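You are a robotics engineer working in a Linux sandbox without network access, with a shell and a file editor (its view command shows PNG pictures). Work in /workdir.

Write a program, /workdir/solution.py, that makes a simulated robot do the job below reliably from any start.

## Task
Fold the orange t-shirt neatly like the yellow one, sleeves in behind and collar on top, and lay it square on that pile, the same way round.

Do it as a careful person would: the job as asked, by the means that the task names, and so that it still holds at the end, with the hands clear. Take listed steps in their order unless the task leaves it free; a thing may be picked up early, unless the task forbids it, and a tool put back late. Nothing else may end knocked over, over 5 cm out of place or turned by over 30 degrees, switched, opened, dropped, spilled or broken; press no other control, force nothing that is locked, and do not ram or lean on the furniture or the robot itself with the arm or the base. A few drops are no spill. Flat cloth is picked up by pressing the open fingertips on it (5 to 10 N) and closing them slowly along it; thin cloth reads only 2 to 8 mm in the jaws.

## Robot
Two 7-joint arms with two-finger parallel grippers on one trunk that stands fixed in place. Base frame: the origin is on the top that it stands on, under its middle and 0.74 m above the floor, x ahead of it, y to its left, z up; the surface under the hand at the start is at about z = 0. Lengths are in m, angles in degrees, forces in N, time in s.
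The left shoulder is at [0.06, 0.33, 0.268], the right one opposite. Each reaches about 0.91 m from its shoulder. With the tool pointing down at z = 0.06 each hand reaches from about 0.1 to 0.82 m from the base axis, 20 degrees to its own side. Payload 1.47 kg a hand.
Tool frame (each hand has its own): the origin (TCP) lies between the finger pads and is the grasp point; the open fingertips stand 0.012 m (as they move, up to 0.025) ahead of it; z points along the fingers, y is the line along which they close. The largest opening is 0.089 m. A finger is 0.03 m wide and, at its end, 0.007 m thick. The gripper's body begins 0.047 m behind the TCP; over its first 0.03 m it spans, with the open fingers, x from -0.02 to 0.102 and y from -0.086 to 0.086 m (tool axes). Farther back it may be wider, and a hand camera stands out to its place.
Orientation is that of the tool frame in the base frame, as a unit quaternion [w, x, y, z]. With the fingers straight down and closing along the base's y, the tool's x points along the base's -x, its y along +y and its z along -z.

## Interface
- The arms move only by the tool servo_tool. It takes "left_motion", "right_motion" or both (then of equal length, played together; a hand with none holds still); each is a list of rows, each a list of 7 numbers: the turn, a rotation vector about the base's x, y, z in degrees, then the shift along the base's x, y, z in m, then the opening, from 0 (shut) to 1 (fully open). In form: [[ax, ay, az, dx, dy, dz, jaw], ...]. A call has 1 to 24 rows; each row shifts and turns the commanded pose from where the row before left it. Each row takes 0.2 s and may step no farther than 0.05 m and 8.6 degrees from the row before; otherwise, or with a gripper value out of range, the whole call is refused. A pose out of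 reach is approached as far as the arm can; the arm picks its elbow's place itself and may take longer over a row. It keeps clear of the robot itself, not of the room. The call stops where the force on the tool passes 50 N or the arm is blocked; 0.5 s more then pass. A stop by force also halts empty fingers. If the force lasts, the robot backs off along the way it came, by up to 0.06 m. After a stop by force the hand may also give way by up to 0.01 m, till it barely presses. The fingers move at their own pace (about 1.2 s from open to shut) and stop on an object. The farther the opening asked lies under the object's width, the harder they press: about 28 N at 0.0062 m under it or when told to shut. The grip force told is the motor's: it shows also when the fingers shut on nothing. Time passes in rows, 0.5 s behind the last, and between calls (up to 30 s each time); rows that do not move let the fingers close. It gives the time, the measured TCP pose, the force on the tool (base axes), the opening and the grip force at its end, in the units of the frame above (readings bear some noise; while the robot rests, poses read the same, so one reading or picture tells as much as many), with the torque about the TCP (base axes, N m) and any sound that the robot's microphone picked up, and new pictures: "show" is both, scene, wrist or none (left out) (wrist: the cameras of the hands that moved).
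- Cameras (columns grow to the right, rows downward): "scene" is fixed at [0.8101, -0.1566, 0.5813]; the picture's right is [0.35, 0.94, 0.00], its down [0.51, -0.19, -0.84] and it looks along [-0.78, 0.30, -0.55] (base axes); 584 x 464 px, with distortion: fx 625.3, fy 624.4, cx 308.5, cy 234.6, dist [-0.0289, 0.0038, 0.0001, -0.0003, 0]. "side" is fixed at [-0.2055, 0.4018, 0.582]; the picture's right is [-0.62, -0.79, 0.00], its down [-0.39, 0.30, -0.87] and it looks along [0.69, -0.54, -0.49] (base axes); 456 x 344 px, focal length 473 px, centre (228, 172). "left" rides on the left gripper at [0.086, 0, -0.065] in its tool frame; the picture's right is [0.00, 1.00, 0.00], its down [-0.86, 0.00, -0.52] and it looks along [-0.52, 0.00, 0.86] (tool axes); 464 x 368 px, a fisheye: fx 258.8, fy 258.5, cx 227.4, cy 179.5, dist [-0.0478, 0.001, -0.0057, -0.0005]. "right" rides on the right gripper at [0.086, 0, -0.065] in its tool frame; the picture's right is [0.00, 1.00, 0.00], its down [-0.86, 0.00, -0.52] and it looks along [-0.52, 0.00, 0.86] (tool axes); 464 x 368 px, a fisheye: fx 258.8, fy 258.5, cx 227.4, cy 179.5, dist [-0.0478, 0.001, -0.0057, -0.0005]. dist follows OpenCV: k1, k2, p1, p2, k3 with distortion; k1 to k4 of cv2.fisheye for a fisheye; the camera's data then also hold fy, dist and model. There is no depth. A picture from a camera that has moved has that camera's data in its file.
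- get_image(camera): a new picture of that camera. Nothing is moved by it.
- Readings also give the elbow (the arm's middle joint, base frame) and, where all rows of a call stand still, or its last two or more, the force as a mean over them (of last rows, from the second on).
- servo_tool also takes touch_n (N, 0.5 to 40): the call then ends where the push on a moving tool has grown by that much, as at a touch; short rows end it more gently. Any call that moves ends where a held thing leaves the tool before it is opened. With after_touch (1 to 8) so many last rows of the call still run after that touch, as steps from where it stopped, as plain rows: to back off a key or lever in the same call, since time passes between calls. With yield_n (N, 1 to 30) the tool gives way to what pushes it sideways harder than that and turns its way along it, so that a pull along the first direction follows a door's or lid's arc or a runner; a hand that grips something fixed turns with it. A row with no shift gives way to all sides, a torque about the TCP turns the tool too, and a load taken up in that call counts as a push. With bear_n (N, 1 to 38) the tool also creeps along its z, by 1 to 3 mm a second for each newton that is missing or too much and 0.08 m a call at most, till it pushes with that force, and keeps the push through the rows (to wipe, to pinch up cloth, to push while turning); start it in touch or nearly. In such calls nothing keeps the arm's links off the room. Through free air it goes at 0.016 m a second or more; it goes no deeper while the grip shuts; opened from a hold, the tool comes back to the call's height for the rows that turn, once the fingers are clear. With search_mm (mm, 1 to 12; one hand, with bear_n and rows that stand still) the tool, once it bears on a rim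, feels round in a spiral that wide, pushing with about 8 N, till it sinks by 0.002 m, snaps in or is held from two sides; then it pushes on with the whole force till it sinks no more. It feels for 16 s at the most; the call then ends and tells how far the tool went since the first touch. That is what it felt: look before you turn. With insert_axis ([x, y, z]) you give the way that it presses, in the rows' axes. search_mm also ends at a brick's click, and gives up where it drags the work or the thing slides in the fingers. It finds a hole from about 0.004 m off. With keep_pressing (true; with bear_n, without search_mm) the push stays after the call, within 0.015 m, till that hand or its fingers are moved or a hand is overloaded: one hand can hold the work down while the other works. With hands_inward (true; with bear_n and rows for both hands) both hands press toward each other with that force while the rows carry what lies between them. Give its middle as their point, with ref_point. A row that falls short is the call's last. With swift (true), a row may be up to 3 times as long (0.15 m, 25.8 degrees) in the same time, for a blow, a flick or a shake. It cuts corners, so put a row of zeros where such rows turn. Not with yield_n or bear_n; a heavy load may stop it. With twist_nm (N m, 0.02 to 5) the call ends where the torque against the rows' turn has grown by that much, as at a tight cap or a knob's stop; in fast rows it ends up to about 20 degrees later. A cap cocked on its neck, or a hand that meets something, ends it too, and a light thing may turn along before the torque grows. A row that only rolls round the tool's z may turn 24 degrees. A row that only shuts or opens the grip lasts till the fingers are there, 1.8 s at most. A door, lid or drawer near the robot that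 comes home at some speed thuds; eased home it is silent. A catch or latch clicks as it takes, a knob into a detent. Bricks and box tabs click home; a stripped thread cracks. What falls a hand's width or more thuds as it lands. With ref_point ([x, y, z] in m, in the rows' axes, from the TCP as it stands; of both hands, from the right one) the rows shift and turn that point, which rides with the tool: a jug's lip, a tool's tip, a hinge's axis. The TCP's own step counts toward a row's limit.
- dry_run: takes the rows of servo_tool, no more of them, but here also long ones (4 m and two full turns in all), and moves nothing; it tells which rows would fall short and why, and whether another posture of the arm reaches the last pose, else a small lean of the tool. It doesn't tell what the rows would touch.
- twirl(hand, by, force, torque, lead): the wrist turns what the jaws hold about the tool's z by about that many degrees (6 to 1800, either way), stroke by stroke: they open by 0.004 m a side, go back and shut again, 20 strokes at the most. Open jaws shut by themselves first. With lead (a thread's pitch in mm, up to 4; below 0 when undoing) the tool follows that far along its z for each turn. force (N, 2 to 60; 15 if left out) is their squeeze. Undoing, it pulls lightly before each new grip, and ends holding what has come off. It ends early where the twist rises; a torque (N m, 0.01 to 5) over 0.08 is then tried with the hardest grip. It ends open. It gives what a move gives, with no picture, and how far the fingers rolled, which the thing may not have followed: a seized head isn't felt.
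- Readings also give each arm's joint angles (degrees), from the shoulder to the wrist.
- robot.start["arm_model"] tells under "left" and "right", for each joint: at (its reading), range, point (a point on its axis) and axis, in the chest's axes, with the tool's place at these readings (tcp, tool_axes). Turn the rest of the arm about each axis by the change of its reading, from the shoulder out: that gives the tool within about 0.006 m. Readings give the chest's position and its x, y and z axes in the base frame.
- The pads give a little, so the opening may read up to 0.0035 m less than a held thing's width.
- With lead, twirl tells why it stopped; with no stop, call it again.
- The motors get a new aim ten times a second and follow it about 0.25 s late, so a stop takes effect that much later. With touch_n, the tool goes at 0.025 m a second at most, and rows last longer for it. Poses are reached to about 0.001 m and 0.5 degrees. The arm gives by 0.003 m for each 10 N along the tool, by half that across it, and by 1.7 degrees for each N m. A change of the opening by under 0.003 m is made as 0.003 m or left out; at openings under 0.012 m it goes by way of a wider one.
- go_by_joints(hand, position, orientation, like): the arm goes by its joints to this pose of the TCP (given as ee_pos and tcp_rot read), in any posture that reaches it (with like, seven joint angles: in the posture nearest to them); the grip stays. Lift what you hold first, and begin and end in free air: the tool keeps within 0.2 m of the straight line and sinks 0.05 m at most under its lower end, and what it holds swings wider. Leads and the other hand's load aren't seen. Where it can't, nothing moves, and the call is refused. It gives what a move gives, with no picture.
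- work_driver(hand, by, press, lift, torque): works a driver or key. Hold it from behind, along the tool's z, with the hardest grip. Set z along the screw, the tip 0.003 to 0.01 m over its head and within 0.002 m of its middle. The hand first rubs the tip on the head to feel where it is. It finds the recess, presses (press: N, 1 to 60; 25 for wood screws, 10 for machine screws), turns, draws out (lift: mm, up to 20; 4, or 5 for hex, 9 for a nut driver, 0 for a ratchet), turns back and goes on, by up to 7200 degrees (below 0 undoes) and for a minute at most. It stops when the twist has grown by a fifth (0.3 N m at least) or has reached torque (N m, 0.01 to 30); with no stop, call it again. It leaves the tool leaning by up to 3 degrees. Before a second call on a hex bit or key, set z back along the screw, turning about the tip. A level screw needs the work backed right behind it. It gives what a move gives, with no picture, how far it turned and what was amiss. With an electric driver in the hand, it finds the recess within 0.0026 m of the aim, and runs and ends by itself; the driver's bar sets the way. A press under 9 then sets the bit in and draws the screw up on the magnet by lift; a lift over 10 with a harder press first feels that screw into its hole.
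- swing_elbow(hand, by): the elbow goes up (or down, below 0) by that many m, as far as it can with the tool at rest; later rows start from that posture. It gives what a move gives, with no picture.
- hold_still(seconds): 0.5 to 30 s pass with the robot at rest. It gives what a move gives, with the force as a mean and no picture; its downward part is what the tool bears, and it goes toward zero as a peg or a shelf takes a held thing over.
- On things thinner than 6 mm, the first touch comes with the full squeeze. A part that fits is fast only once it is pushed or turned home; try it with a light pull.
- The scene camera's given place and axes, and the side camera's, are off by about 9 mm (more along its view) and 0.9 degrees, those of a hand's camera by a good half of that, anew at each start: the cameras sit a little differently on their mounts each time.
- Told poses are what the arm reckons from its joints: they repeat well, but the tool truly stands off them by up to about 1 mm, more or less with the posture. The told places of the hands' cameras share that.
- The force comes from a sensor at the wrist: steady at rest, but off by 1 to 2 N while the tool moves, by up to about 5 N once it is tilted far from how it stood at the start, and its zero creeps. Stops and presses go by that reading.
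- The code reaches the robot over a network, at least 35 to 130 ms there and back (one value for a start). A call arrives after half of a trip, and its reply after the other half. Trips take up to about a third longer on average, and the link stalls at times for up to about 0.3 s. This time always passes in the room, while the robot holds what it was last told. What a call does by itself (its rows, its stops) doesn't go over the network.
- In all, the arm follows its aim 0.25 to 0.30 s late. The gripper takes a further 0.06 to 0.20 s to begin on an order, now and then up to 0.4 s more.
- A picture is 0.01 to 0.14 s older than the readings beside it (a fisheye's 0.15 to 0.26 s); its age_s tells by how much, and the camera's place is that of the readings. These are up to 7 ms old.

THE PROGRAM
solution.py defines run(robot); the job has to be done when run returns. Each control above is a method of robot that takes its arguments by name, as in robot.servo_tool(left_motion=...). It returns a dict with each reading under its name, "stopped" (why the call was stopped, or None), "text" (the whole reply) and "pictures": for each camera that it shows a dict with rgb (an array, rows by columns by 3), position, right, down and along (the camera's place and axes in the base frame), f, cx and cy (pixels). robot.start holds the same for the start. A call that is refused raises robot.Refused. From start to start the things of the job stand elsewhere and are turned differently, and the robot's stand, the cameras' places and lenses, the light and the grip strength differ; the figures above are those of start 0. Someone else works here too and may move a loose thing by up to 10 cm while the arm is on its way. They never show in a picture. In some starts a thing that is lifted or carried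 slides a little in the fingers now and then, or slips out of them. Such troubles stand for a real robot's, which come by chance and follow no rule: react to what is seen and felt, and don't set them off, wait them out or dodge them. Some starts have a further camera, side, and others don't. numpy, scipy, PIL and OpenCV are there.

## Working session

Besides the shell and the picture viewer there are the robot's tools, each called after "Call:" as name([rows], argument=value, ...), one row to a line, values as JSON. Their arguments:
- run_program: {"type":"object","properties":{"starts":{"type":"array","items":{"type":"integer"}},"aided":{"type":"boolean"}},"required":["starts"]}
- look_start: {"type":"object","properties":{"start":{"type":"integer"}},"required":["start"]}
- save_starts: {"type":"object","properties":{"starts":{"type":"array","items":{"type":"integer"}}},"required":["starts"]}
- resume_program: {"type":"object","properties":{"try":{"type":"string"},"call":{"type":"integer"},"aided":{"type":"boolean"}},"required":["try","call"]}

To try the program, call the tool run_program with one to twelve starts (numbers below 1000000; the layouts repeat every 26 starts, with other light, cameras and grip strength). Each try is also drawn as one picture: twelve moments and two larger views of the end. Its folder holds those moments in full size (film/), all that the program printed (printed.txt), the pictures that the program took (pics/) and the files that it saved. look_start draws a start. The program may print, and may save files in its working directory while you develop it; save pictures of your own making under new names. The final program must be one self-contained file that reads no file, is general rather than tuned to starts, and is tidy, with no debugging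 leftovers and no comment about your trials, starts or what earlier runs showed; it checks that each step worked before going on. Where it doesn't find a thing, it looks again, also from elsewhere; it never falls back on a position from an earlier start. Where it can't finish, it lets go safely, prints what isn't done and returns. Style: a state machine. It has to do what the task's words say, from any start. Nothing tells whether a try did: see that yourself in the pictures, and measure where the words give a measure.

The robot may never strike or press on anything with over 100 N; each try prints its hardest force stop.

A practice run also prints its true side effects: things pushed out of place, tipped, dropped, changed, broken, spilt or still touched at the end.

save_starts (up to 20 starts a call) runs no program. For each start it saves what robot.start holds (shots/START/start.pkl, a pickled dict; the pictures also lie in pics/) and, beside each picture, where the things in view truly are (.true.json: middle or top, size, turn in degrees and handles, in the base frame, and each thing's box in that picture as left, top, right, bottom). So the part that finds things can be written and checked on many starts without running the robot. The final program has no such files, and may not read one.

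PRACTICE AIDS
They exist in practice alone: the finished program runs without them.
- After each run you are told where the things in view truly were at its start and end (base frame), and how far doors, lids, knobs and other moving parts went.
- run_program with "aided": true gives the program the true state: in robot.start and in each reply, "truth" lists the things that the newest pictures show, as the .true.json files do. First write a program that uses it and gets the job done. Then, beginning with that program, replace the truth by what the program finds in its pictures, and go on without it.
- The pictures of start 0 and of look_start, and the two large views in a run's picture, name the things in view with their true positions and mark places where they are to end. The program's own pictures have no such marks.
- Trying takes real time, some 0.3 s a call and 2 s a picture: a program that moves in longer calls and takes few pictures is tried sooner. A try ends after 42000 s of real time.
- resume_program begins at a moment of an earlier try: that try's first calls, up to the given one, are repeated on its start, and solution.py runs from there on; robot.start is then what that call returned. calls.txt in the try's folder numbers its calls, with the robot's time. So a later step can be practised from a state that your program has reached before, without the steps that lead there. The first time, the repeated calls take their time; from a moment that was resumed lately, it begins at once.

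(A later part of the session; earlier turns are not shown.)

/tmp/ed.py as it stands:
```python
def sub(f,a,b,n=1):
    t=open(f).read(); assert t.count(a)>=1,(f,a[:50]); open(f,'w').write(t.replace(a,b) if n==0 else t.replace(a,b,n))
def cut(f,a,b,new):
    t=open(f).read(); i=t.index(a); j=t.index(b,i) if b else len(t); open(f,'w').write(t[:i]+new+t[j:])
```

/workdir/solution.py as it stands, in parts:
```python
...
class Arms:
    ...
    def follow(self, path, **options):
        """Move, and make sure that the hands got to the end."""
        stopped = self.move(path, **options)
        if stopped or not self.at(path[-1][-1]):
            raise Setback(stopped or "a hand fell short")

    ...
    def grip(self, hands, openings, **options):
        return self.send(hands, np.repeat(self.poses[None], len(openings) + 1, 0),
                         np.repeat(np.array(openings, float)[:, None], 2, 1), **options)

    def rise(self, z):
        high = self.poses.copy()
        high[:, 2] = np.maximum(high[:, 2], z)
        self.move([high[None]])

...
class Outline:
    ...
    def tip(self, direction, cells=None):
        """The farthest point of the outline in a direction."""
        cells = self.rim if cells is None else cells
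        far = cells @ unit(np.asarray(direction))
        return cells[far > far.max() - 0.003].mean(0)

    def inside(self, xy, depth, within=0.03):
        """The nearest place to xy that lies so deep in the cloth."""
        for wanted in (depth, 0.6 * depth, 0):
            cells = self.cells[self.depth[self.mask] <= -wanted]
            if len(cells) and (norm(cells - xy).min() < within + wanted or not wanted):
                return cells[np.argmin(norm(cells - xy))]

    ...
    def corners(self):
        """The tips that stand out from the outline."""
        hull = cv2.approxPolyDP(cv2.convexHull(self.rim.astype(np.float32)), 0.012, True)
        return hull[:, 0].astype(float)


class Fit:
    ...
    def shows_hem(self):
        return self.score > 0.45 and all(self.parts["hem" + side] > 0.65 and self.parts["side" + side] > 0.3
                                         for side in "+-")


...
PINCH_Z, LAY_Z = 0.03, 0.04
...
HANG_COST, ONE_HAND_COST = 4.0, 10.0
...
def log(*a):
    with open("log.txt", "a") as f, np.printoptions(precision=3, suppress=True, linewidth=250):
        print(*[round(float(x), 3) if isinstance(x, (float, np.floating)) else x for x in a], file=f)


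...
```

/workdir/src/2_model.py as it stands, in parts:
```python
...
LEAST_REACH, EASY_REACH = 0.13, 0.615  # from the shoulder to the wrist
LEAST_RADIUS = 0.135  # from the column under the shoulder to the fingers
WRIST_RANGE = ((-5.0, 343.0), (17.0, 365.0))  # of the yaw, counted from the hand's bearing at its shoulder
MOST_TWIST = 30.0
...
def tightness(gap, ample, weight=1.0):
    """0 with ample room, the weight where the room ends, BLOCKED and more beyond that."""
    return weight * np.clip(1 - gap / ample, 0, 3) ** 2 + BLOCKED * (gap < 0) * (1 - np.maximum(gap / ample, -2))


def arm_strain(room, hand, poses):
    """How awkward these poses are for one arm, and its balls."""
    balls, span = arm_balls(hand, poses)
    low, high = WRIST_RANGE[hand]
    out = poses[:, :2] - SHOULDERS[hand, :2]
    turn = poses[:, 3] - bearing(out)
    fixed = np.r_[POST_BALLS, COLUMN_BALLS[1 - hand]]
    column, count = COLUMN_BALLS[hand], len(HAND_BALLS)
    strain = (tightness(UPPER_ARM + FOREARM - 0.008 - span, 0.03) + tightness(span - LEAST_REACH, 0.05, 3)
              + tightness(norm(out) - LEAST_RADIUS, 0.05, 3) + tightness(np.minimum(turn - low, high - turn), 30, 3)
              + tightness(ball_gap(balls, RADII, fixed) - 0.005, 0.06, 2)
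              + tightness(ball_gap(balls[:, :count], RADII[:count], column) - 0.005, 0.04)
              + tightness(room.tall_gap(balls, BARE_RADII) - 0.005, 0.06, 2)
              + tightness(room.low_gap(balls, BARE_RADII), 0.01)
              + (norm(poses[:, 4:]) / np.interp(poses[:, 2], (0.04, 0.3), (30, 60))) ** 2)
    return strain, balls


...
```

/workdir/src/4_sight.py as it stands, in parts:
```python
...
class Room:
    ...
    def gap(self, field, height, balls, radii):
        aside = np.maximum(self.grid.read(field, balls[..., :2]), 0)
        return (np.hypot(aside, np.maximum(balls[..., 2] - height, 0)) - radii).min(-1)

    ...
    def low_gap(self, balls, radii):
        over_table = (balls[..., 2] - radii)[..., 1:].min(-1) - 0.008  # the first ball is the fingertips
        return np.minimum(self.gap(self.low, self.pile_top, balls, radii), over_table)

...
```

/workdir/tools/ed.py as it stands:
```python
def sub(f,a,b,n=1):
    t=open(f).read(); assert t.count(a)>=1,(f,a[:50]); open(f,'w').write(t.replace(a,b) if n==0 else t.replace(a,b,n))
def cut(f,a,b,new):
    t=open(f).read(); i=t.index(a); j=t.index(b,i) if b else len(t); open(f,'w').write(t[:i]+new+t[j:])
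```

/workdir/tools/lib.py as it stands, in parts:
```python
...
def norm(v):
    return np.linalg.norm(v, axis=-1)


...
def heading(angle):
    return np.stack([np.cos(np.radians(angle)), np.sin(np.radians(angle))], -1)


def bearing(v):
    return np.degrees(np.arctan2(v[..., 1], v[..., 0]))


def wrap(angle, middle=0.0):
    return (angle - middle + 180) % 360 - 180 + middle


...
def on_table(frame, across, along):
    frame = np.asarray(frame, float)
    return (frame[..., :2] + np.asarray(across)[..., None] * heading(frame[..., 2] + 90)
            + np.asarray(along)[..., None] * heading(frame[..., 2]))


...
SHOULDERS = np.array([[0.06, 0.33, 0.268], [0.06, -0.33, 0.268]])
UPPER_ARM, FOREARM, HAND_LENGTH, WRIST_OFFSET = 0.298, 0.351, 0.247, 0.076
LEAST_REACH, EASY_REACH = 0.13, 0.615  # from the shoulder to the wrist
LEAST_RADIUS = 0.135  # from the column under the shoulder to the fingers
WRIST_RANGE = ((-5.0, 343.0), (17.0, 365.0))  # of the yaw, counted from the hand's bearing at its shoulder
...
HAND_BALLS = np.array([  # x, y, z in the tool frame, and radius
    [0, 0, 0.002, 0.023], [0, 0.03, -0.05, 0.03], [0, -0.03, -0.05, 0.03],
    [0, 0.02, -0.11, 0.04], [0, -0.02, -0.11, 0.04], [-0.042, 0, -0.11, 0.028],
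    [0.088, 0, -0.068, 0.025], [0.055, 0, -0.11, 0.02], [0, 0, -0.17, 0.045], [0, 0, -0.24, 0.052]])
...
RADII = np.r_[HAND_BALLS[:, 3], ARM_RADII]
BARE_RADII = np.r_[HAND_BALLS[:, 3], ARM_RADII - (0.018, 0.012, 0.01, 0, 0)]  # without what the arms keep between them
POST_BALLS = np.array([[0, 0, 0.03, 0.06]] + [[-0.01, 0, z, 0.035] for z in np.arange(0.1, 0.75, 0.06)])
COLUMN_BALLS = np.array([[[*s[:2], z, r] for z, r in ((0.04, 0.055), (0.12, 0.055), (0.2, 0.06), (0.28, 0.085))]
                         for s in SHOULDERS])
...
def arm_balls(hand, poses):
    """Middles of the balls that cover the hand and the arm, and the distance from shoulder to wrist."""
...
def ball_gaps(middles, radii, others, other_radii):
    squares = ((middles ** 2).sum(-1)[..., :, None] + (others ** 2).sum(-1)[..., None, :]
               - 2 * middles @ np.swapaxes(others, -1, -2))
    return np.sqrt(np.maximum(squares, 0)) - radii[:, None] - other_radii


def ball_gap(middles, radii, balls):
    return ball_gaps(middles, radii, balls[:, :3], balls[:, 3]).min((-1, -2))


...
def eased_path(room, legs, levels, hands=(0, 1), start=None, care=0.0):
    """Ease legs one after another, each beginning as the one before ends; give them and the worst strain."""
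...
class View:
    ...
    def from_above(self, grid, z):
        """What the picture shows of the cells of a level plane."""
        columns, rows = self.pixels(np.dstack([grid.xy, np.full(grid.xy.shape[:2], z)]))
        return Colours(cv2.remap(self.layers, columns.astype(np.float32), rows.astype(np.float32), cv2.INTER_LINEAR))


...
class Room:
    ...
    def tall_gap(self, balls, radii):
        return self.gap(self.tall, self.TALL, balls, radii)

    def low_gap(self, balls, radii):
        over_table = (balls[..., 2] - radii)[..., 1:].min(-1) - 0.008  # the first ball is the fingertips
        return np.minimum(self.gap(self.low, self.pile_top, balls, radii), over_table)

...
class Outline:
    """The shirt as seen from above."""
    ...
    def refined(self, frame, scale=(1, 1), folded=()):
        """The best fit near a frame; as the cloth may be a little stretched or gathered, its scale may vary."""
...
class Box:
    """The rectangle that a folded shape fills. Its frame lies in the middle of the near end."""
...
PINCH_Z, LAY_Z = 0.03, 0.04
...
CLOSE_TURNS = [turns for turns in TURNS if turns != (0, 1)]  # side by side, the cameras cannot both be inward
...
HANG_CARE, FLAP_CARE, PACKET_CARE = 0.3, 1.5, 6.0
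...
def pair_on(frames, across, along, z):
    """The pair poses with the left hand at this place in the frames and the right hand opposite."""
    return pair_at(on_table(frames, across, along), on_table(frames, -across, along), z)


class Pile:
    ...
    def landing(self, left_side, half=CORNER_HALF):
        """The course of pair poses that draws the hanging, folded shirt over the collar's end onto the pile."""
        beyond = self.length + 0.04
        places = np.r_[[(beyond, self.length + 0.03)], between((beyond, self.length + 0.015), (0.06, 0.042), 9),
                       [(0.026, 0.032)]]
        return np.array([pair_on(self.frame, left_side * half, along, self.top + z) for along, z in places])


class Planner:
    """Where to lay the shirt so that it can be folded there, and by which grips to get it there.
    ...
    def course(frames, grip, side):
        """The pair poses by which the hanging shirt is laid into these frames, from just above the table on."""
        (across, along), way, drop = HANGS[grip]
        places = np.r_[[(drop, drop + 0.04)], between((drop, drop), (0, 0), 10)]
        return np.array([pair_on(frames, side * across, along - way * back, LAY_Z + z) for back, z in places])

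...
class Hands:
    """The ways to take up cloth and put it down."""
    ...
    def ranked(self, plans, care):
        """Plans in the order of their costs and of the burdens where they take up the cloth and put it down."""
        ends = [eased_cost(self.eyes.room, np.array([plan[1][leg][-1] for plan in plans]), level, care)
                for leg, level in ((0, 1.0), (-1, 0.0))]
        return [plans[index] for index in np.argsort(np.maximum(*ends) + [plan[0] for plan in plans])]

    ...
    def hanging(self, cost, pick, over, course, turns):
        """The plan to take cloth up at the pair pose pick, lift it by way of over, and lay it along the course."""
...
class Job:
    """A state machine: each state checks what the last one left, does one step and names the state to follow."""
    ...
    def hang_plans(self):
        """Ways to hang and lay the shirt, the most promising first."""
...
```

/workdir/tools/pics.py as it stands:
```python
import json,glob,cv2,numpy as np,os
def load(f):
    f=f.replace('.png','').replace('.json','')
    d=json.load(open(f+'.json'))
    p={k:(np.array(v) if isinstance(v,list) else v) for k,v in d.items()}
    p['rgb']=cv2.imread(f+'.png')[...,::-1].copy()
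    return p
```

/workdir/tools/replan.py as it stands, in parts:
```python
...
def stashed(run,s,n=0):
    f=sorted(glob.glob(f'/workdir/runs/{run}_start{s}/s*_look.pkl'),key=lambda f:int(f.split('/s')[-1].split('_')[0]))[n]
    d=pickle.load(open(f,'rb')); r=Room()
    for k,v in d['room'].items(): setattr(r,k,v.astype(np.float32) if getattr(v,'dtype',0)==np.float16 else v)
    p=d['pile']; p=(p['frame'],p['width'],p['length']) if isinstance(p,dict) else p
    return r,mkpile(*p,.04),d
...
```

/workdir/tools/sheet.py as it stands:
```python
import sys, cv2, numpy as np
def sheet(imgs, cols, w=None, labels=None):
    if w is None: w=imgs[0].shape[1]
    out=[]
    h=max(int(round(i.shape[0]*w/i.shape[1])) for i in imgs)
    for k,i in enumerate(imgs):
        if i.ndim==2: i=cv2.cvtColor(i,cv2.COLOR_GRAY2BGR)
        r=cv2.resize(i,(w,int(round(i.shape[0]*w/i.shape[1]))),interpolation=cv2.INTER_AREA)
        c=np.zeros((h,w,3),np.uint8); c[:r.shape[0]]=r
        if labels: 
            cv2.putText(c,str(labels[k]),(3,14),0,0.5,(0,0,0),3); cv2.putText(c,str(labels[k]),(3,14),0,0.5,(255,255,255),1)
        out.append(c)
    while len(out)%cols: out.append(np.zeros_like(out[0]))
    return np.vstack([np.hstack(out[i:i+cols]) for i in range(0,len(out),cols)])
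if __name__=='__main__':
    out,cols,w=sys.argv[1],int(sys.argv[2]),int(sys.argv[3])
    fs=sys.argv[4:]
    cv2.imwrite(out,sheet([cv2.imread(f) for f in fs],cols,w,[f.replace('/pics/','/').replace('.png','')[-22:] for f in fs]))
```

View /workdir/view/a.png

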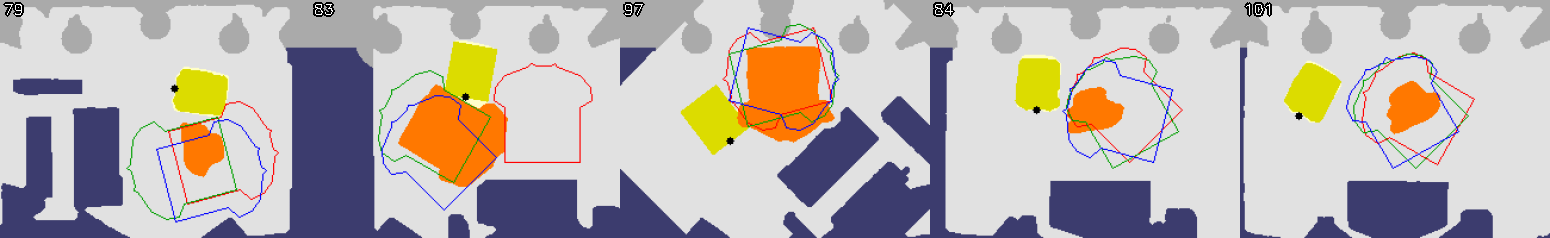

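```bash
cd /workdir && cat > tools/terms.py <<'EOF'
import sys; sys.path.insert(0,'/workdir/tools')
from lib import *
def terms(room,poses):
    out={}; B=[]
    for hand in (0,1):
        p=poses[:,hand]; balls,span=arm_balls(hand,p); B.append(balls); low,high=WRIST_RANGE[hand]; o=p[:,:2]-SHOULDERS[hand,:2]; turn=p[:,3]-bearing(o); n=len(HAND_BALLS); h='LR'[hand]
        out.update({h+'far':UPPER_ARM+FOREARM-.008-span,h+'near':span-LEAST_REACH,h+'rad':norm(o)-LEAST_RADIUS,h+'wrist':np.minimum(turn-low,high-turn)/1000,
          h+'post':ball_gap(balls,RADII,POST_BALLS)-.005,h+'othercol':ball_gap(balls,RADII,COLUMN_BALLS[1-hand])-.005,h+'col':ball_gap(balls[:,:n],RADII[:n],COLUMN_BALLS[hand])-.005,h+'tall':room.tall_gap(balls,BARE_RADII)-.005,h+'low':room.low_gap(balls,BARE_RADII)})
    g=ball_gaps(B[0],RADII,B[1],RADII); a=len(HAND_BALLS)+1
    out['arms']=g.min((1,2)); out['elbow']=np.minimum(g[:,a:].min((1,2)),g[:,:,a:].min((1,2)))-.015
    return ' '.join(f'{k}@{v.argmin()}={v.min()*1000:.0f}' for k,v in out.items() if v.min()<.006)
EOF
cat > /tmp/land.py <<'EOF'
import sys; sys.path.insert(0,'/workdir/tools')
from replan import *; from terms import terms; from zoom import get
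for s in sys.argv[1:]:
    r,pile,d=stashed('022',s,2)
    d,v,g,m=get(glob.glob(f'/workdir/runs/022_start{s}/s*_packet.pkl')[0]); box=Box(Outline(g,m,m&False),d['frame'][2])
    class E: room=r
    H=Hands(None,E); half=max(box.width/2-.016,.062); plans=[]
    for side,turns in itertools.product((1,-1),CLOSE_TURNS):
        pick=pair_on(box.frame,side*half,.016,PINCH_Z+.006); course=pile.landing(-side,half)
        plans.append(H.hanging(0,pick,pair_on(box.frame,side*half,.09,course[0,2]),course,turns))
    print(s,half,pile.frame)
    for p in H.ranked(plans,PACKET_CARE)[:5]:
        path,w=eased_path(r,p[1],p[2],care=PACKET_CARE); print(' ',p[4],round(p[1][0][0,0,3]),round(w),len(path),[terms(r,l) for l in path],path[-1][-1,:,3:].round().tolist())
EOF
python /tmp/land.py 84 101
```

```text
84 0.07831377381413944 [ 0.14099104 -0.19251272 -1.97388235]
  (0, 0) 138 138 3 ['', '', 'Rrad@10=-16'] [[87.0, -3.0, -11.0], [88.0, -30.0, 8.0]]
  (1, 0) 302 139 3 ['', 'Lwrist@6=0', 'Rrad@10=-16'] [[257.0, -5.0, -13.0], [88.0, -26.0, -8.0]]
  (1, 1) 302 140 3 ['', 'Lwrist@6=0', 'Rrad@10=-16'] [[258.0, -4.0, -11.0], [268.0, -29.0, 6.0]]
  (-1, 1) -22 141 3 ['Lwrist@2=5', 'Lwrist@12=0', 'Lwrist@1=-1 Rrad@10=-16'] [[-79.0, -5.0, -12.0], [267.0, -28.0, -3.0]]
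  (-1, 0) -22 141 3 ['Lwrist@2=4', 'Lwrist@12=0', 'Lwrist@1=-1 Rrad@10=-16'] [[-80.0, -5.0, -12.0], [87.0, -27.0, -6.0]]
101 0.07844226760167414 [  0.19201477  -0.28819929 -29.59516796]
  (0, 0) 209 131 3 ['', '', 'Rrad@10=-13'] [[60.0, -2.0, -13.0], [60.0, -19.0, 22.0]]
  (1, 0) 209 341 2 ['Rwrist@2=0', 'Lwrist@12=-126 Rwrist@2=0'] [[401.0, 29.0, -79.0], [240.0, 0.0, 8.0]]
  (1, 2) 209 666 2 ['', 'Lwrist@12=-125 Rwrist@12=-230'] [[400.0, 16.0, -103.0], [592.0, -1.0, 7.0]]
  (1, 1) 209 359 2 ['', 'Lwrist@12=-125 Rwrist@12=0'] [[399.0, 25.0, -107.0], [362.0, -3.0, 4.0]]
  (0, 2) 29 336 2 ['', 'Rwrist@12=-244'] [[241.0, 19.0, -110.0], [606.0, 2.0, 20.0]]
```

```bash
cd /workdir && ls -d runs/021*; for d in runs/021*; do grep -v '^  ' $d/log.txt | cut -c1-170 | head -50; done; python - <<'EOF'
import pickle,sys; sys.path.insert(0,'/workdir/tools')
from lib import *
from world import world
import json,glob
for k in range(26):
    T={}
    for f in glob.glob(f'/workdir/shots/{k}/pics/*.true.json'):
        for t in json.load(open(f))['things']: T[t['name']]=t
    if 'folded yellow t-shirt' not in T: continue
    y=T['folded yellow t-shirt']; a=y['yaw']+90; fr=np.r_[np.array(y['centre'][:2])-.1145*heading(a),a]
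    r=[[round(1000*norm(on_table(fr,s*.075,.026)-SHOULDERS[h,:2])) for s in (1,-1)] for h in (0,1)]
    print(k,np.round(y['centre'][:2],2),round(wrap(a)),np.min(r),end=' | ')
EOF
```

```text
runs/021_start0
30 -70 0 left hand would fall short: row 15, 16, 17, 18, 19, 20, 21, 22, 23, 24 (row 15: joint 4 at its end (1 is at the shoulder); short by 0.01 m and 0.0 degrees; no cl
30 -70 12 left hand would fall short: row 19, 20, 21, 22, 23, 24 (row 19: the arm would meet the robot's body; short by 0.01 m and 0.0 degrees; no clear posture reaches t
30 -70 20 left hand would fall short: row 20, 21, 22, 23, 24 (row 20: the arm would meet the robot's body; short by 0.009 m and 0.0 degrees; no clear posture reaches the 
30 -70 26 left hand would fall short: row 21, 22, 23, 24 (row 21: the arm would meet the robot's body; short by 0.009 m and 0.0 degrees; no clear posture reaches the last
30 -70 33 left hand would fall short: row 22, 23, 24 (row 22: the arm would meet the robot's body; short by 0.009 m and 0.0 degrees; no clear posture reaches the last pos
30 -70 45 left hand would fall short: row 21, 22, 23, 24 (row 21: joint 7 at its end (1 is at the shoulder); short by 0.004 m and 0.0 degrees; no clear posture reaches th
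30 -35 0 left hand would fall short: row 15, 16, 17, 18, 19, 20, 21, 22, 23, 24 (row 15: joint 4 at its end (1 is at the shoulder); short by 0.01 m and 0.0 degrees; no cl
30 -35 12 left hand would fall short: row 19, 20, 21, 22, 23, 24 (row 19: the arm would meet the robot's body; short by 0.004 m and 0.0 degrees; no clear posture reaches 
30 -35 20 left hand would fall short: row 20, 21, 22, 23, 24 (row 20: the arm would meet the robot's body; short by 0.006 m and 0.0 degrees; no clear posture reaches the 
30 -35 26 left hand would fall short: row 21, 22, 23, 24 (row 21: the arm would meet the robot's body; short by 0.009 m and 0.0 degrees; no clear posture reaches the last
30 -35 33 left hand would fall short: row 21, 22, 23, 24 (row 21: the arm would meet the robot's body; short by 0.005 m and 0.0 degrees; no clear posture reaches the last
30 -35 45 left hand would fall short: row 21, 22, 23, 24 (row 21: the arm would meet the robot's body; short by 0.007 m and 0.0 degrees; no clear posture reaches the last
30 0 0 left hand would fall short: row 15, 16, 17, 18, 19, 20, 21, 22, 23, 24 (row 15: joint 4 at its end (1 is at the shoulder); short by 0.01 m and 0.0 degrees; no clea
30 0 12 left hand would fall short: row 17, 18, 19, 20, 21, 22, 23, 24 (row 17: the arm would meet the robot's body; short by 0.008 m and 0.0 degrees; no clear posture re
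30 0 20 left hand would fall short: row 19, 20, 21, 22, 23, 24 (row 19: the arm would meet the robot's body; short by 0.004 m and 0.0 degrees; no clear posture reaches th
30 0 26 left hand would fall short: row 20, 21, 22, 23, 24 (row 20: the arm would meet the robot's body; short by 0.006 m and 0.0 degrees; no clear posture reaches the la
30 0 33 left hand would fall short: row 21, 22, 23, 24 (row 21: the arm would meet the robot's body; short by 0.006 m and 0.0 degrees; no clear posture reaches the last p
30 0 45 left hand would fall short: row 21, 22, 23, 24 (row 21: the arm would meet the robot's body; short by 0.006 m and 0.0 degrees; no clear posture reaches the last p
30 40 0 left hand would fall short: row 15, 16, 17, 18, 19, 20, 21, 22, 23, 24 (row 15: joint 4 at its end (1 is at the shoulder); short by 0.01 m and 0.0 degrees; no cle
30 40 12 left hand would fall short: row 18, 19, 20, 21, 22, 23, 24 (row 18: the arm would meet the robot's body; short by 0.008 m and 0.0 degrees; no clear posture reach
30 40 20 left hand would fall short: row 19, 20, 21, 22, 23, 24 (row 19: the arm would meet the robot's body; short by 0.008 m and 0.0 degrees; no clear posture reaches t
30 40 26 left hand would fall short: row 20, 21, 22, 23, 24 (row 20: the arm would meet the robot's body; short by 0.009 m and 0.0 degrees; no clear posture reaches the l
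30 40 33 left hand would fall short: row 21, 22, 23, 24 (row 21: the arm would meet the robot's body; short by 0.008 m and 0.0 degrees; no clear posture reaches the last 
30 40 45 left hand would fall short: row 22, 23, 24 (row 22: the arm would meet the robot's body; short by 0.005 m and 0.0 degrees; no clear posture reaches the last pose
90 -70 0 left hand would fall short: row 15, 16, 17, 18, 19, 20, 21, 22, 23, 24 (row 15: joint 4 at its end (1 is at the shoulder); short by 0.009 m and 0.0 degrees; no c
90 -70 12 left hand would fall short: row 16, 17, 18, 19, 20, 21, 22, 23, 24 (row 16: joint 4 at its end (1 is at the shoulder); short by 0.008 m and 0.0 degrees; no clea
90 -70 20 left hand would fall short: row 17, 18, 19, 20, 21, 22, 23, 24 (row 17: the arm would meet the robot's body; short by 0.009 m and 0.0 degrees; no clear posture 
90 -70 26 left hand would fall short: row 17, 18, 19, 20, 21, 22, 23, 24 (row 17: the arm would meet the robot's body; short by 0.009 m and 0.0 degrees; no clear posture 
90 -35 0 left hand would fall short: row 15, 16, 17, 18, 19, 20, 21, 22, 23, 24 (row 15: joint 4 at its end (1 is at the shoulder); short by 0.009 m and 0.0 degrees; no c
90 -35 12 left hand would fall short: row 16, 17, 18, 19, 20, 21, 22, 23, 24 (row 16: joint 4 at its end (1 is at the shoulder); short by 0.008 m and 0.0 degrees; no clea
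90 -35 20 left hand would fall short: row 16, 17, 18, 19, 20, 21, 22, 23, 24 (row 16: the arm would meet the robot's body; short by 0.005 m and 0.0 degrees; no clear post
90 -35 26 left hand would fall short: row 16, 17, 18, 19, 20, 21, 22, 23, 24 (row 16: the arm would meet the robot's body; short by 0.005 m and 0.0 degrees; no clear post
90 0 0 left hand would fall short: row 15, 16, 17, 18, 19, 20, 21, 22, 23, 24 (row 15: joint 4 at its end (1 is at the shoulder); short by 0.01 m and 0.0 degrees; no clea
90 0 12 left hand would fall short: row 16, 17, 18, 19, 20, 21, 22, 23, 24 (row 16: joint 4 at its end (1 is at the shoulder); short by 0.008 m and 0.0 degrees; no clear 
90 0 20 left hand would fall short: row 16, 17, 18, 19, 20, 21, 22, 23, 24 (row 16: the arm would meet the robot's body; short by 0.006 m and 0.0 degrees; no clear postur
90 0 26 left hand would fall short: row 15, 16, 17, 18, 19, 20, 21, 22, 23, 24 (row 15: the arm would meet the robot's body; short by 0.008 m and 0.0 degrees; no clear po
90 40 0 left hand would fall short: row 15, 16, 17, 18, 19, 20, 21, 22, 23, 24 (row 15: joint 4 at its end (1 is at the shoulder); short by 0.01 m and 0.0 degrees; no cle
90 40 12 left hand would fall short: row 16, 17, 18, 19, 20, 21, 22, 23, 24 (row 16: joint 4 at its end (1 is at the shoulder); short by 0.008 m and 0.0 degrees; no clear
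90 40 20 left hand would fall short: row 17, 18, 19, 20, 21, 22, 23, 24 (row 17: the arm would meet the robot's body; short by 0.009 m and 0.0 degrees; no clear posture r
90 40 26 left hand would fall short: row 17, 18, 19, 20, 21, 22, 23, 24 (row 17: the arm would meet the robot's body; short by 0.006 m and 0.0 degrees; no clear posture r
135 -70 0 left hand would fall short: row 15, 16, 17, 18, 19, 20, 21, 22, 23, 24 (row 15: joint 4 at its end (1 is at the shoulder); short by 0.01 m and 0.0 degrees; no c
135 -70 12 left hand would fall short: row 19, 20, 21, 22, 23, 24 (row 19: joint 4 at its end (1 is at the shoulder); short by 0.01 m and 0.0 degrees; no clear posture re
135 -70 20 left hand would fall short: row 22, 23, 24 (row 22: the arm would meet the robot's body; short by 0.008 m and 0.0 degrees; no clear posture reaches the last po
135 -70 26 left hand would fall short: row 22, 23, 24 (row 22: the arm would meet the robot's body; short by 0.008 m and 0.0 degrees; no clear posture reaches the last po
135 -70 33 left hand would fall short: row 22, 23, 24 (row 22: the arm would meet the robot's body; short by 0.008 m and 0.0 degrees; no clear posture reaches the last po
135 -70 45 left hand would fall short: row 22, 23, 24 (row 22: the arm would meet the robot's body; short by 0.01 m and 0.0 degrees; no clear posture reaches the last pos
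135 -35 0 left hand would fall short: row 15, 16, 17, 18, 19, 20, 21, 22, 23, 24 (row 15: joint 4 at its end (1 is at the shoulder); short by 0.009 m and 0.0 degrees; no 
135 -35 12 left hand would fall short: row 19, 20, 21, 22, 23, 24 (row 19: the arm would meet the robot's body; short by 0.01 m and 0.0 degrees; no clear posture reaches 
135 -35 20 left hand would fall short: row 21, 22, 23, 24 (row 21: the arm would meet the robot's body; short by 0.007 m and 0.0 degrees; no clear posture reaches the las
135 -35 26 left hand would fall short: row 21, 22, 23, 24 (row 21: the arm would meet the robot's body; short by 0.01 m and 0.0 degrees; no clear posture reaches the last
0 [ 0.4  -0.35] 19 229 | 1 [0.29 0.19] -99 174 | 2 [ 0.28 -0.43] 5 134 | 3 [ 0.29 -0.28] 10 160 | 4 [ 0.18 -0.53] -30 126 | 5 [0.2  0.02] -11 230 | 6 [ 0.26 -0.2 ] -3 122 | 7 [0.38 0.34] -147 378 | 8 [ 0.35 -0.47] 13 209 | 9 [ 0.4  -0.29] 0 250 | 10 [ 0.26 -0.16] 31 172 | 11 [ 0.23 -0.04] -16 257 | 12 [ 0.26 -0.16] 30 172 | 13 [0.37 0.13] 172 431 | 14 [ 0.38 -0.2 ] 45 235 | 15 [ 0.39 -0.1 ] -23 295 | 16 [0.33 0.44] 171 344 | 17 [ 0.24 -0.15] 21 153 | 18 [0.37 0.12] -169 399 | 19 [ 0.4  -0.25] 37 244 | 20 [ 0.37 -0.18] 11 248 | 21 [0.29 0.43] -77 219 | 22 [0.28 0.33] -84 161 | 23 [ 0.29 -0.34] -30 124 | 24 [ 0.38 -0.26] 14 245 | 25 [ 0.28 -0.26] 19 159 | 
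```

```bash
cd /workdir && tail -22 runs/021_start0/solution.py; python - <<'EOF'
import re,collections
T=collections.defaultdict(list)
for l in open('/workdir/runs/021_start0/log.txt'):
    m=re.match(r'(-?\d+) (-?\d+) (-?\d+) (.*)',l)
    if m:
        r=re.search(r'short: row (\d+)',m[4]); T[int(m[1]),int(m[3])].append((int(r[1]) if r else 25))
for y in sorted({k[0] for k in T}): print(y,*[f'{p}:{T[y,p]}' for p in sorted(k[1] for k in T if k[0]==y)])
EOF
```

```text
        cv2.putText(im, "%.2f c%.2f s%.0f,%.0f" % (fit.score, fit.cover, fit.sleeves[0] * 1e4, fit.sleeves[1] * 1e4), (3, im.shape[0] - 6), 0, 0.7, (255, 255, 255), 2)
    return im

def run(robot):
    import re, pickle
    arms = Arms(robot); arms.rise(0.38); out = []
    for turn in (30, 90, 135, 180, 225, 270, 330):
        for hand, side in ((0, 1),):
            P = stance(hand, SHOULDERS[hand, :2] + 0.3 * heading(side * 10.0), 0.4, side * 10.0 + turn)[0]
            arms.read(robot.go_by_joints(hand=HANDS[hand], position=P[:3].tolist(), orientation=np.roll(attitude(P).as_quat()[0], 1).tolist(), like=[-10, *PARKED_JOINTS, side * (turn - 180)]))
            for b in (-70, -35, 0, 40):
                for pitch in (0, 12, 20, 26, 33, 45):
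                    if turn in (90, 270) and pitch > 26: continue
                    yaw = side * b + turn; ah = heading(yaw); sg = -np.sign(ah @ heading(side * b) + 1e-6)
                    rs = np.r_[0.33, 0.33, np.arange(0.29, 0.07, -0.01)][:24]
                    poses = np.repeat(arms.poses[None], len(rs) + 1, 0)
                    poses[1:, hand] = np.c_[SHOULDERS[hand, :2] + rs[:, None] * heading(side * b), np.r_[0.2, np.full(len(rs) - 1, 0.03)], np.full(len(rs), yaw), np.tile(sg * pitch * ah, (len(rs), 1))]
                    t = robot.dry_run(**arms.motions([hand], poses, np.full((len(rs), 2), 0.4)))["text"]
                    m = re.search(r"row (\d+)", t); first = int(m[1]) if m and "fall short" in t else None
                    out.append((turn, b, pitch, poses[1:, hand], t))
                    log(turn, b, pitch, t[:230])
    pickle.dump(out, open("near.pkl", "wb"))
30 0:[15, 15, 15, 15] 12:[19, 19, 17, 18] 20:[20, 20, 19, 19] 26:[21, 21, 20, 20] 33:[22, 21, 21, 21] 45:[21, 21, 21, 22]
90 0:[15, 15, 15, 15] 12:[16, 16, 16, 16] 20:[17, 16, 16, 17] 26:[17, 16, 15, 17]
135 0:[15, 15, 15, 15] 12:[19, 19, 19, 19] 20:[22, 21, 19, 20] 26:[22, 21, 20, 20] 33:[22, 21, 20, 20] 45:[22, 21, 20, 20]
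180 0:[15, 15, 15, 15] 12:[20, 20, 20, 20] 20:[24, 23, 23, 23] 26:[24, 24, 24, 24] 33:[23, 24, 24, 24] 45:[24, 24, 24, 24]
225 0:[15, 15, 15, 15] 12:[19, 19, 19, 19] 20:[21, 20, 19, 21] 26:[21, 20, 20, 21] 33:[21, 20, 20, 21] 45:[21, 20, 20, 21]
270 0:[15, 15, 15, 15] 12:[15, 16, 16, 16] 20:[16, 17, 16, 15] 26:[18, 17, 16, 16]
330 0:[13, 12, 12, 13] 12:[17, 16, 17, 17] 20:[20, 19, 19, 19] 26:[20, 20, 20, 20] 33:[22, 21, 21, 21] 45:[23, 22, 21, 21]
```

```bash
cd /workdir && grep -E '^(choose|dry|SETB)' runs/022_start79/log.txt | cut -c1-200 | head -12; cat > /tmp/hp.py <<'EOF'
import sys; sys.path.insert(0,'/workdir/tools')
from replan import *; from terms import terms; from zoom import get
run=sys.argv[1]
for a in sys.argv[2:]:
    s,n=a.split(':'); r,pile,d=stashed(run,s,int(n))
    f=sorted(glob.glob(f'/workdir/runs/{run}_start{s}/s*_look.pkl'),key=lambda f:int(f.split('/s')[-1].split('_')[0]))[int(n)]
    d,v,g,m=get(f); j=Job.__new__(Job)
    class E: room=r
    j.eyes=E; j.hands=Hands(None,E); j.planner=Planner(r,pile); j.shape=Outline(g,m,v.from_above(g,.005).green); j.fit=j.shape.refined(*d['fit']); j.history=[]; j.snags=0; j.laid=None; j.random=np.random.default_rng(1)
    for p in itertools.islice(j.hang_plans(),8):
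        path,w=eased_path(r,p[1],p[2],care=HANG_CARE); print(' ',p[5],round(p[0]),p[4],p[1][0][-1,:,:2].round(2).ravel(),p[3][0,:4].round(2),p[3][-1,:2].round(2),round(w),[terms(r,l) for l in path])
EOF
python /tmp/hp.py 022 79:0 97:2 | cut -c1-220
```

```text
choose [[0.0, 0.0]]
choose [[145.8, 146.1], [146.5, 160.7], [147.2, 122.5], [148.4, 137.3], [149.6, 133.1], [149.7, 135.7], [150.2, 145.4], [150.8, 157.3]]
SETBACK the arms cannot make this move
choose [[149.5, 145.8], [150.2, 160.7], [151.1, 122.1], [152.1, 122.1], [152.3, 137.3], [153.3, 137.2], [153.5, 145.9], [154.2, 160.7]]
SETBACK the arms cannot make this move
choose [[0.0, 0.4]]
choose [[140.5, 146.2], [140.7, 147.0], [141.2, 160.7], [141.4, 160.6], [142.4, 122.1], [142.7, 122.1], [143.6, 137.3], [143.8, 137.8]]
SETBACK the arms cannot make this move
choose [[140.0, 146.3], [140.7, 160.9], [143.9, 143.9], [144.6, 160.8], [145.2, 122.1], [146.3, 135.9], [146.4, 137.5], [146.8, 133.2]]
SETBACK the arms cannot make this move
choose [[0.0, 0.6]]
choose [[142.4, 145.8], [142.8, 144.1], [143.1, 160.6], [143.6, 160.5], [144.2, 122.1], [144.8, 122.2], [145.4, 137.2], [146.0, 137.3]]
  blind 146 (0, 1) [0.64 0.2  0.43 0.13] [ 0.42  0.18  0.44 75.  ] [0.77 0.09] 146 ['Rlow@2=4', 'Rlow@0=4', 'Lfar@6=1 Rtall@10=-23']
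  blind 147 (0, 1) [0.64 0.2  0.43 0.13] [ 0.49  0.21  0.44 60.  ] [0.8  0.03] 161 ['Rlow@2=4', 'Rlow@0=4', 'Rtall@10=-32']
  blind 148 (1, 1) [0.64 0.2  0.43 0.13] [ 0.39  0.25  0.44 90.  ] [0.75 0.25] 122 ['Rlow@2=4', 'Rlow@0=4', 'Rfar@10=3 Rtall@10=-9 Rlow@10=3']
  blind 149 (1, 1) [0.64 0.2  0.43 0.13] [ 0.39  0.16  0.44 75.  ] [0.74 0.06] 137 ['Rlow@2=4', 'Rlow@0=4', 'Rtall@10=-20']
  blind 150 (0, 2) [0.64 0.2  0.43 0.13] [ 0.52  0.25  0.44 45.  ] [ 0.78 -0.  ] 133 ['Rlow@2=5', 'Rlow@0=5', 'Rtall@10=-15']
  blind 150 (1, 2) [0.64 0.2  0.43 0.13] [ 0.52  0.25  0.44 45.  ] [ 0.78 -0.  ] 136 ['Rlow@2=5', 'Rlow@0=5', 'Rtall@10=-15']
  blind 151 (0, 1) [0.57 0.28 0.43 0.13] [ 0.42  0.18  0.44 75.  ] [0.77 0.09] 145 ['', '', 'Lfar@6=-1 Rtall@10=-22']
  blind 151 (0, 0) [0.57 0.28 0.43 0.13] [ 0.42  0.18  0.44 75.  ] [0.77 0.09] 157 ['', '', 'Rtall@10=-31']
  hem 59 (0, 1) [ 0.11  0.17  0.11 -0.1 ] [ 0.28 -0.21  0.49 15.  ] [0.17 0.19] 133 ['', 'Rrad@11=-14']
  hem 61 (0, 2) [ 0.11  0.17  0.11 -0.1 ] [ 0.28 -0.21  0.49 15.  ] [0.17 0.19] 133 ['', 'Rrad@11=-14']
  hem 69 (1, 1) [ 0.11  0.17  0.11 -0.1 ] [ 0.28 -0.21  0.49 15.  ] [0.17 0.19] 133 ['', 'Rrad@11=-14']
  hem 71 (0, 1) [ 0.11  0.17  0.11 -0.1 ] [1.70e-01 2.60e-01 4.90e-01 1.95e+02] [ 0.28 -0.14] 168 ['', 'Lrad@7=-30']
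  hem 72 (0, 0) [ 0.11  0.17  0.11 -0.1 ] [1.70e-01 2.60e-01 4.90e-01 1.95e+02] [ 0.28 -0.14] 168 ['', 'Lrad@7=-30']
  hem 71 (1, 2) [ 0.11  0.17  0.11 -0.1 ] [ 0.28 -0.21  0.49 15.  ] [0.17 0.19] 133 ['', 'Rrad@11=-14']
  hem 72 (-1, 1) [ 0.11  0.17  0.11 -0.1 ] [1.70e-01 2.60e-01 4.90e-01 1.95e+02] [ 0.28 -0.14] 170 ['', 'Lrad@7=-30 Lcol@2=-3']
  hem 73 (-1, 0) [ 0.11  0.17  0.11 -0.1 ] [1.70e-01 2.60e-01 4.90e-01 1.95e+02] [ 0.28 -0.14] 170 ['', 'Lrad@7=-30 Lcol@2=0']
```

View /workdir/runs/022_start79/film/00_0s.png

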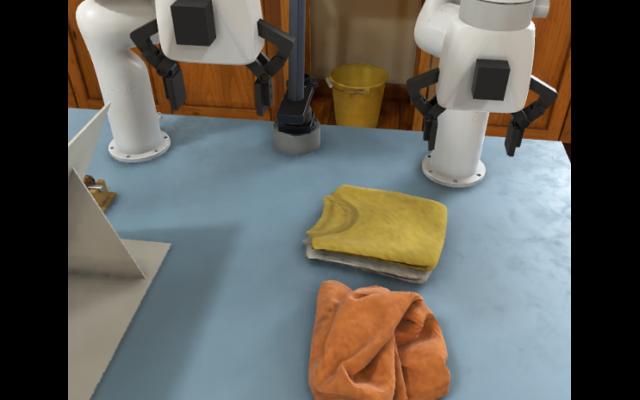

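```bash
cd /workdir && python - <<'EOF'
import sys; sys.path.insert(0,'/workdir/tools')
from ed import *
M='src/2_model.py'
sub(M,"LEAST_RADIUS = 0.135  # from the column under the shoulder to the fingers\n","LEAST_RADIUS = (0.1, 0.135)  # from the column under the shoulder to the fingers, if they lean at it or past it\n")
sub(M,"    fixed = np.r_[POST_BALLS","    least_radius = np.interp(abs((poses[:, 4:] * heading(bearing(out) + 90)).sum(-1)), (0, 15), LEAST_RADIUS)\n    fixed = np.r_[POST_BALLS")
sub(M,"tightness(norm(out) - LEAST_RADIUS, 0.05, 3)","tightness(norm(out) - least_radius, 0.05, 3)")
sub('src/4_sight.py',"np.minimum(self.gap(self.low, self.pile_top, balls, radii), over_table)","np.minimum(self.gap(self.low, self.pile_top, balls, radii), over_table)")
sub('tools/terms.py',"norm(o)-LEAST_RADIUS","norm(o)-np.interp(abs((p[:,4:]*heading(bearing(o)+90)).sum(-1)),(0,15),LEAST_RADIUS)")
EOF
cat > /tmp/x23.py <<'EOF'

import os
_S=int(os.getcwd().split("start")[-1]); _L=[104,106,107,110,112,113,114,116,117,124,128,129]
VAR=_L.index(_S)%3
log("VAR",VAR)
INSET=(0.005,0.007,0.014)[VAR]
if VAR==1:
    HOLDS=list(itertools.product((1,-1),itertools.product((1.5,.5,-.5),repeat=2))); HANG_CARE=0.0
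Planner.suits=lambda s,f:False
MOST_HANGS=4
def grips(self):
    shape,fit=self.shape,self.fit
    if fit.shows_hem() or fit.score>0.55 and fit.cover>0.8:
        yield "hem",[shape.inside(c,INSET) for c in on_table(fit.frame,np.array([1,-1])*0.14*fit.scale[0],-0.01)],0
        return
    elif self.history[-1:]==["blind"]:
        yield "hem",[shape.inside(shape.inside(shape.tip(heading(self.laid+t)),0.014)-0.025*heading(self.laid),INSET) for t in (135,-135)],0
    tips=[shape.inside(c,0.015) for c in shape.corners()]
    for rank,(a,b) in enumerate(sorted(itertools.combinations(tips,2),key=lambda p:-norm(p[0]-p[1]))[:4+3*self.snags]):
        yield "blind",[a,b],30+5*rank
Job.grips=grips
_ch=Planner.choices
def choices(self,side,turns):
    c=HANG_COST+np.array([self.lay["hem",side,turns]+self.pick[side,turns],self.lay["hem",-side,turns]+self.pick[-side,turns]+3])
    return c+6*np.array([(abs(wrap(self.frames[:,2]-d))>40) for d in ((0,180) if side==1 else (180,0))])
Planner.choices=choices
Planner.fold_cost=lambda s,f,c=None:np.zeros(len(np.atleast_2d(f)))
if VAR==2:
    TRAILING_LEAN=0.0; LAY_Z=0.031
    def put_down(self,hands,leg,way,opening=0.35,stride=0.045):
        self.arms.follow([leg],hands=hands,stride=stride)
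        self.arms.grip(hands,(0.3,0.7,0.7))
        self.arms.rise(0.1)
    Hands.put_down=put_down
EOF
python tools/build.py dev /tmp/x23.py; tail -3 solution.py; cat tools/build.py
```

```text
        self.arms.grip(hands,(0.3,0.7,0.7))
        self.arms.rise(0.1)
    Hands.put_down=put_down
import glob,sys,re
final='final' in sys.argv
extra=[a for a in sys.argv[1:] if a.endswith('.py')]
parts=sorted(glob.glob('/workdir/src/[1-9]*.py'))
txt=''.join(open(p).read() for p in parts)
if final:
    txt=''.join(l for l in txt.splitlines(True) if '#DEV' not in l)
else:
    txt+=open('/workdir/src/0_dev.py').read()+''.join(open(e).read() for e in extra)
open('/workdir/'+('solution.py' if 'lib' not in sys.argv else 'tools/lib.py'),'w').write(txt)
compile(txt,'solution','exec')
```

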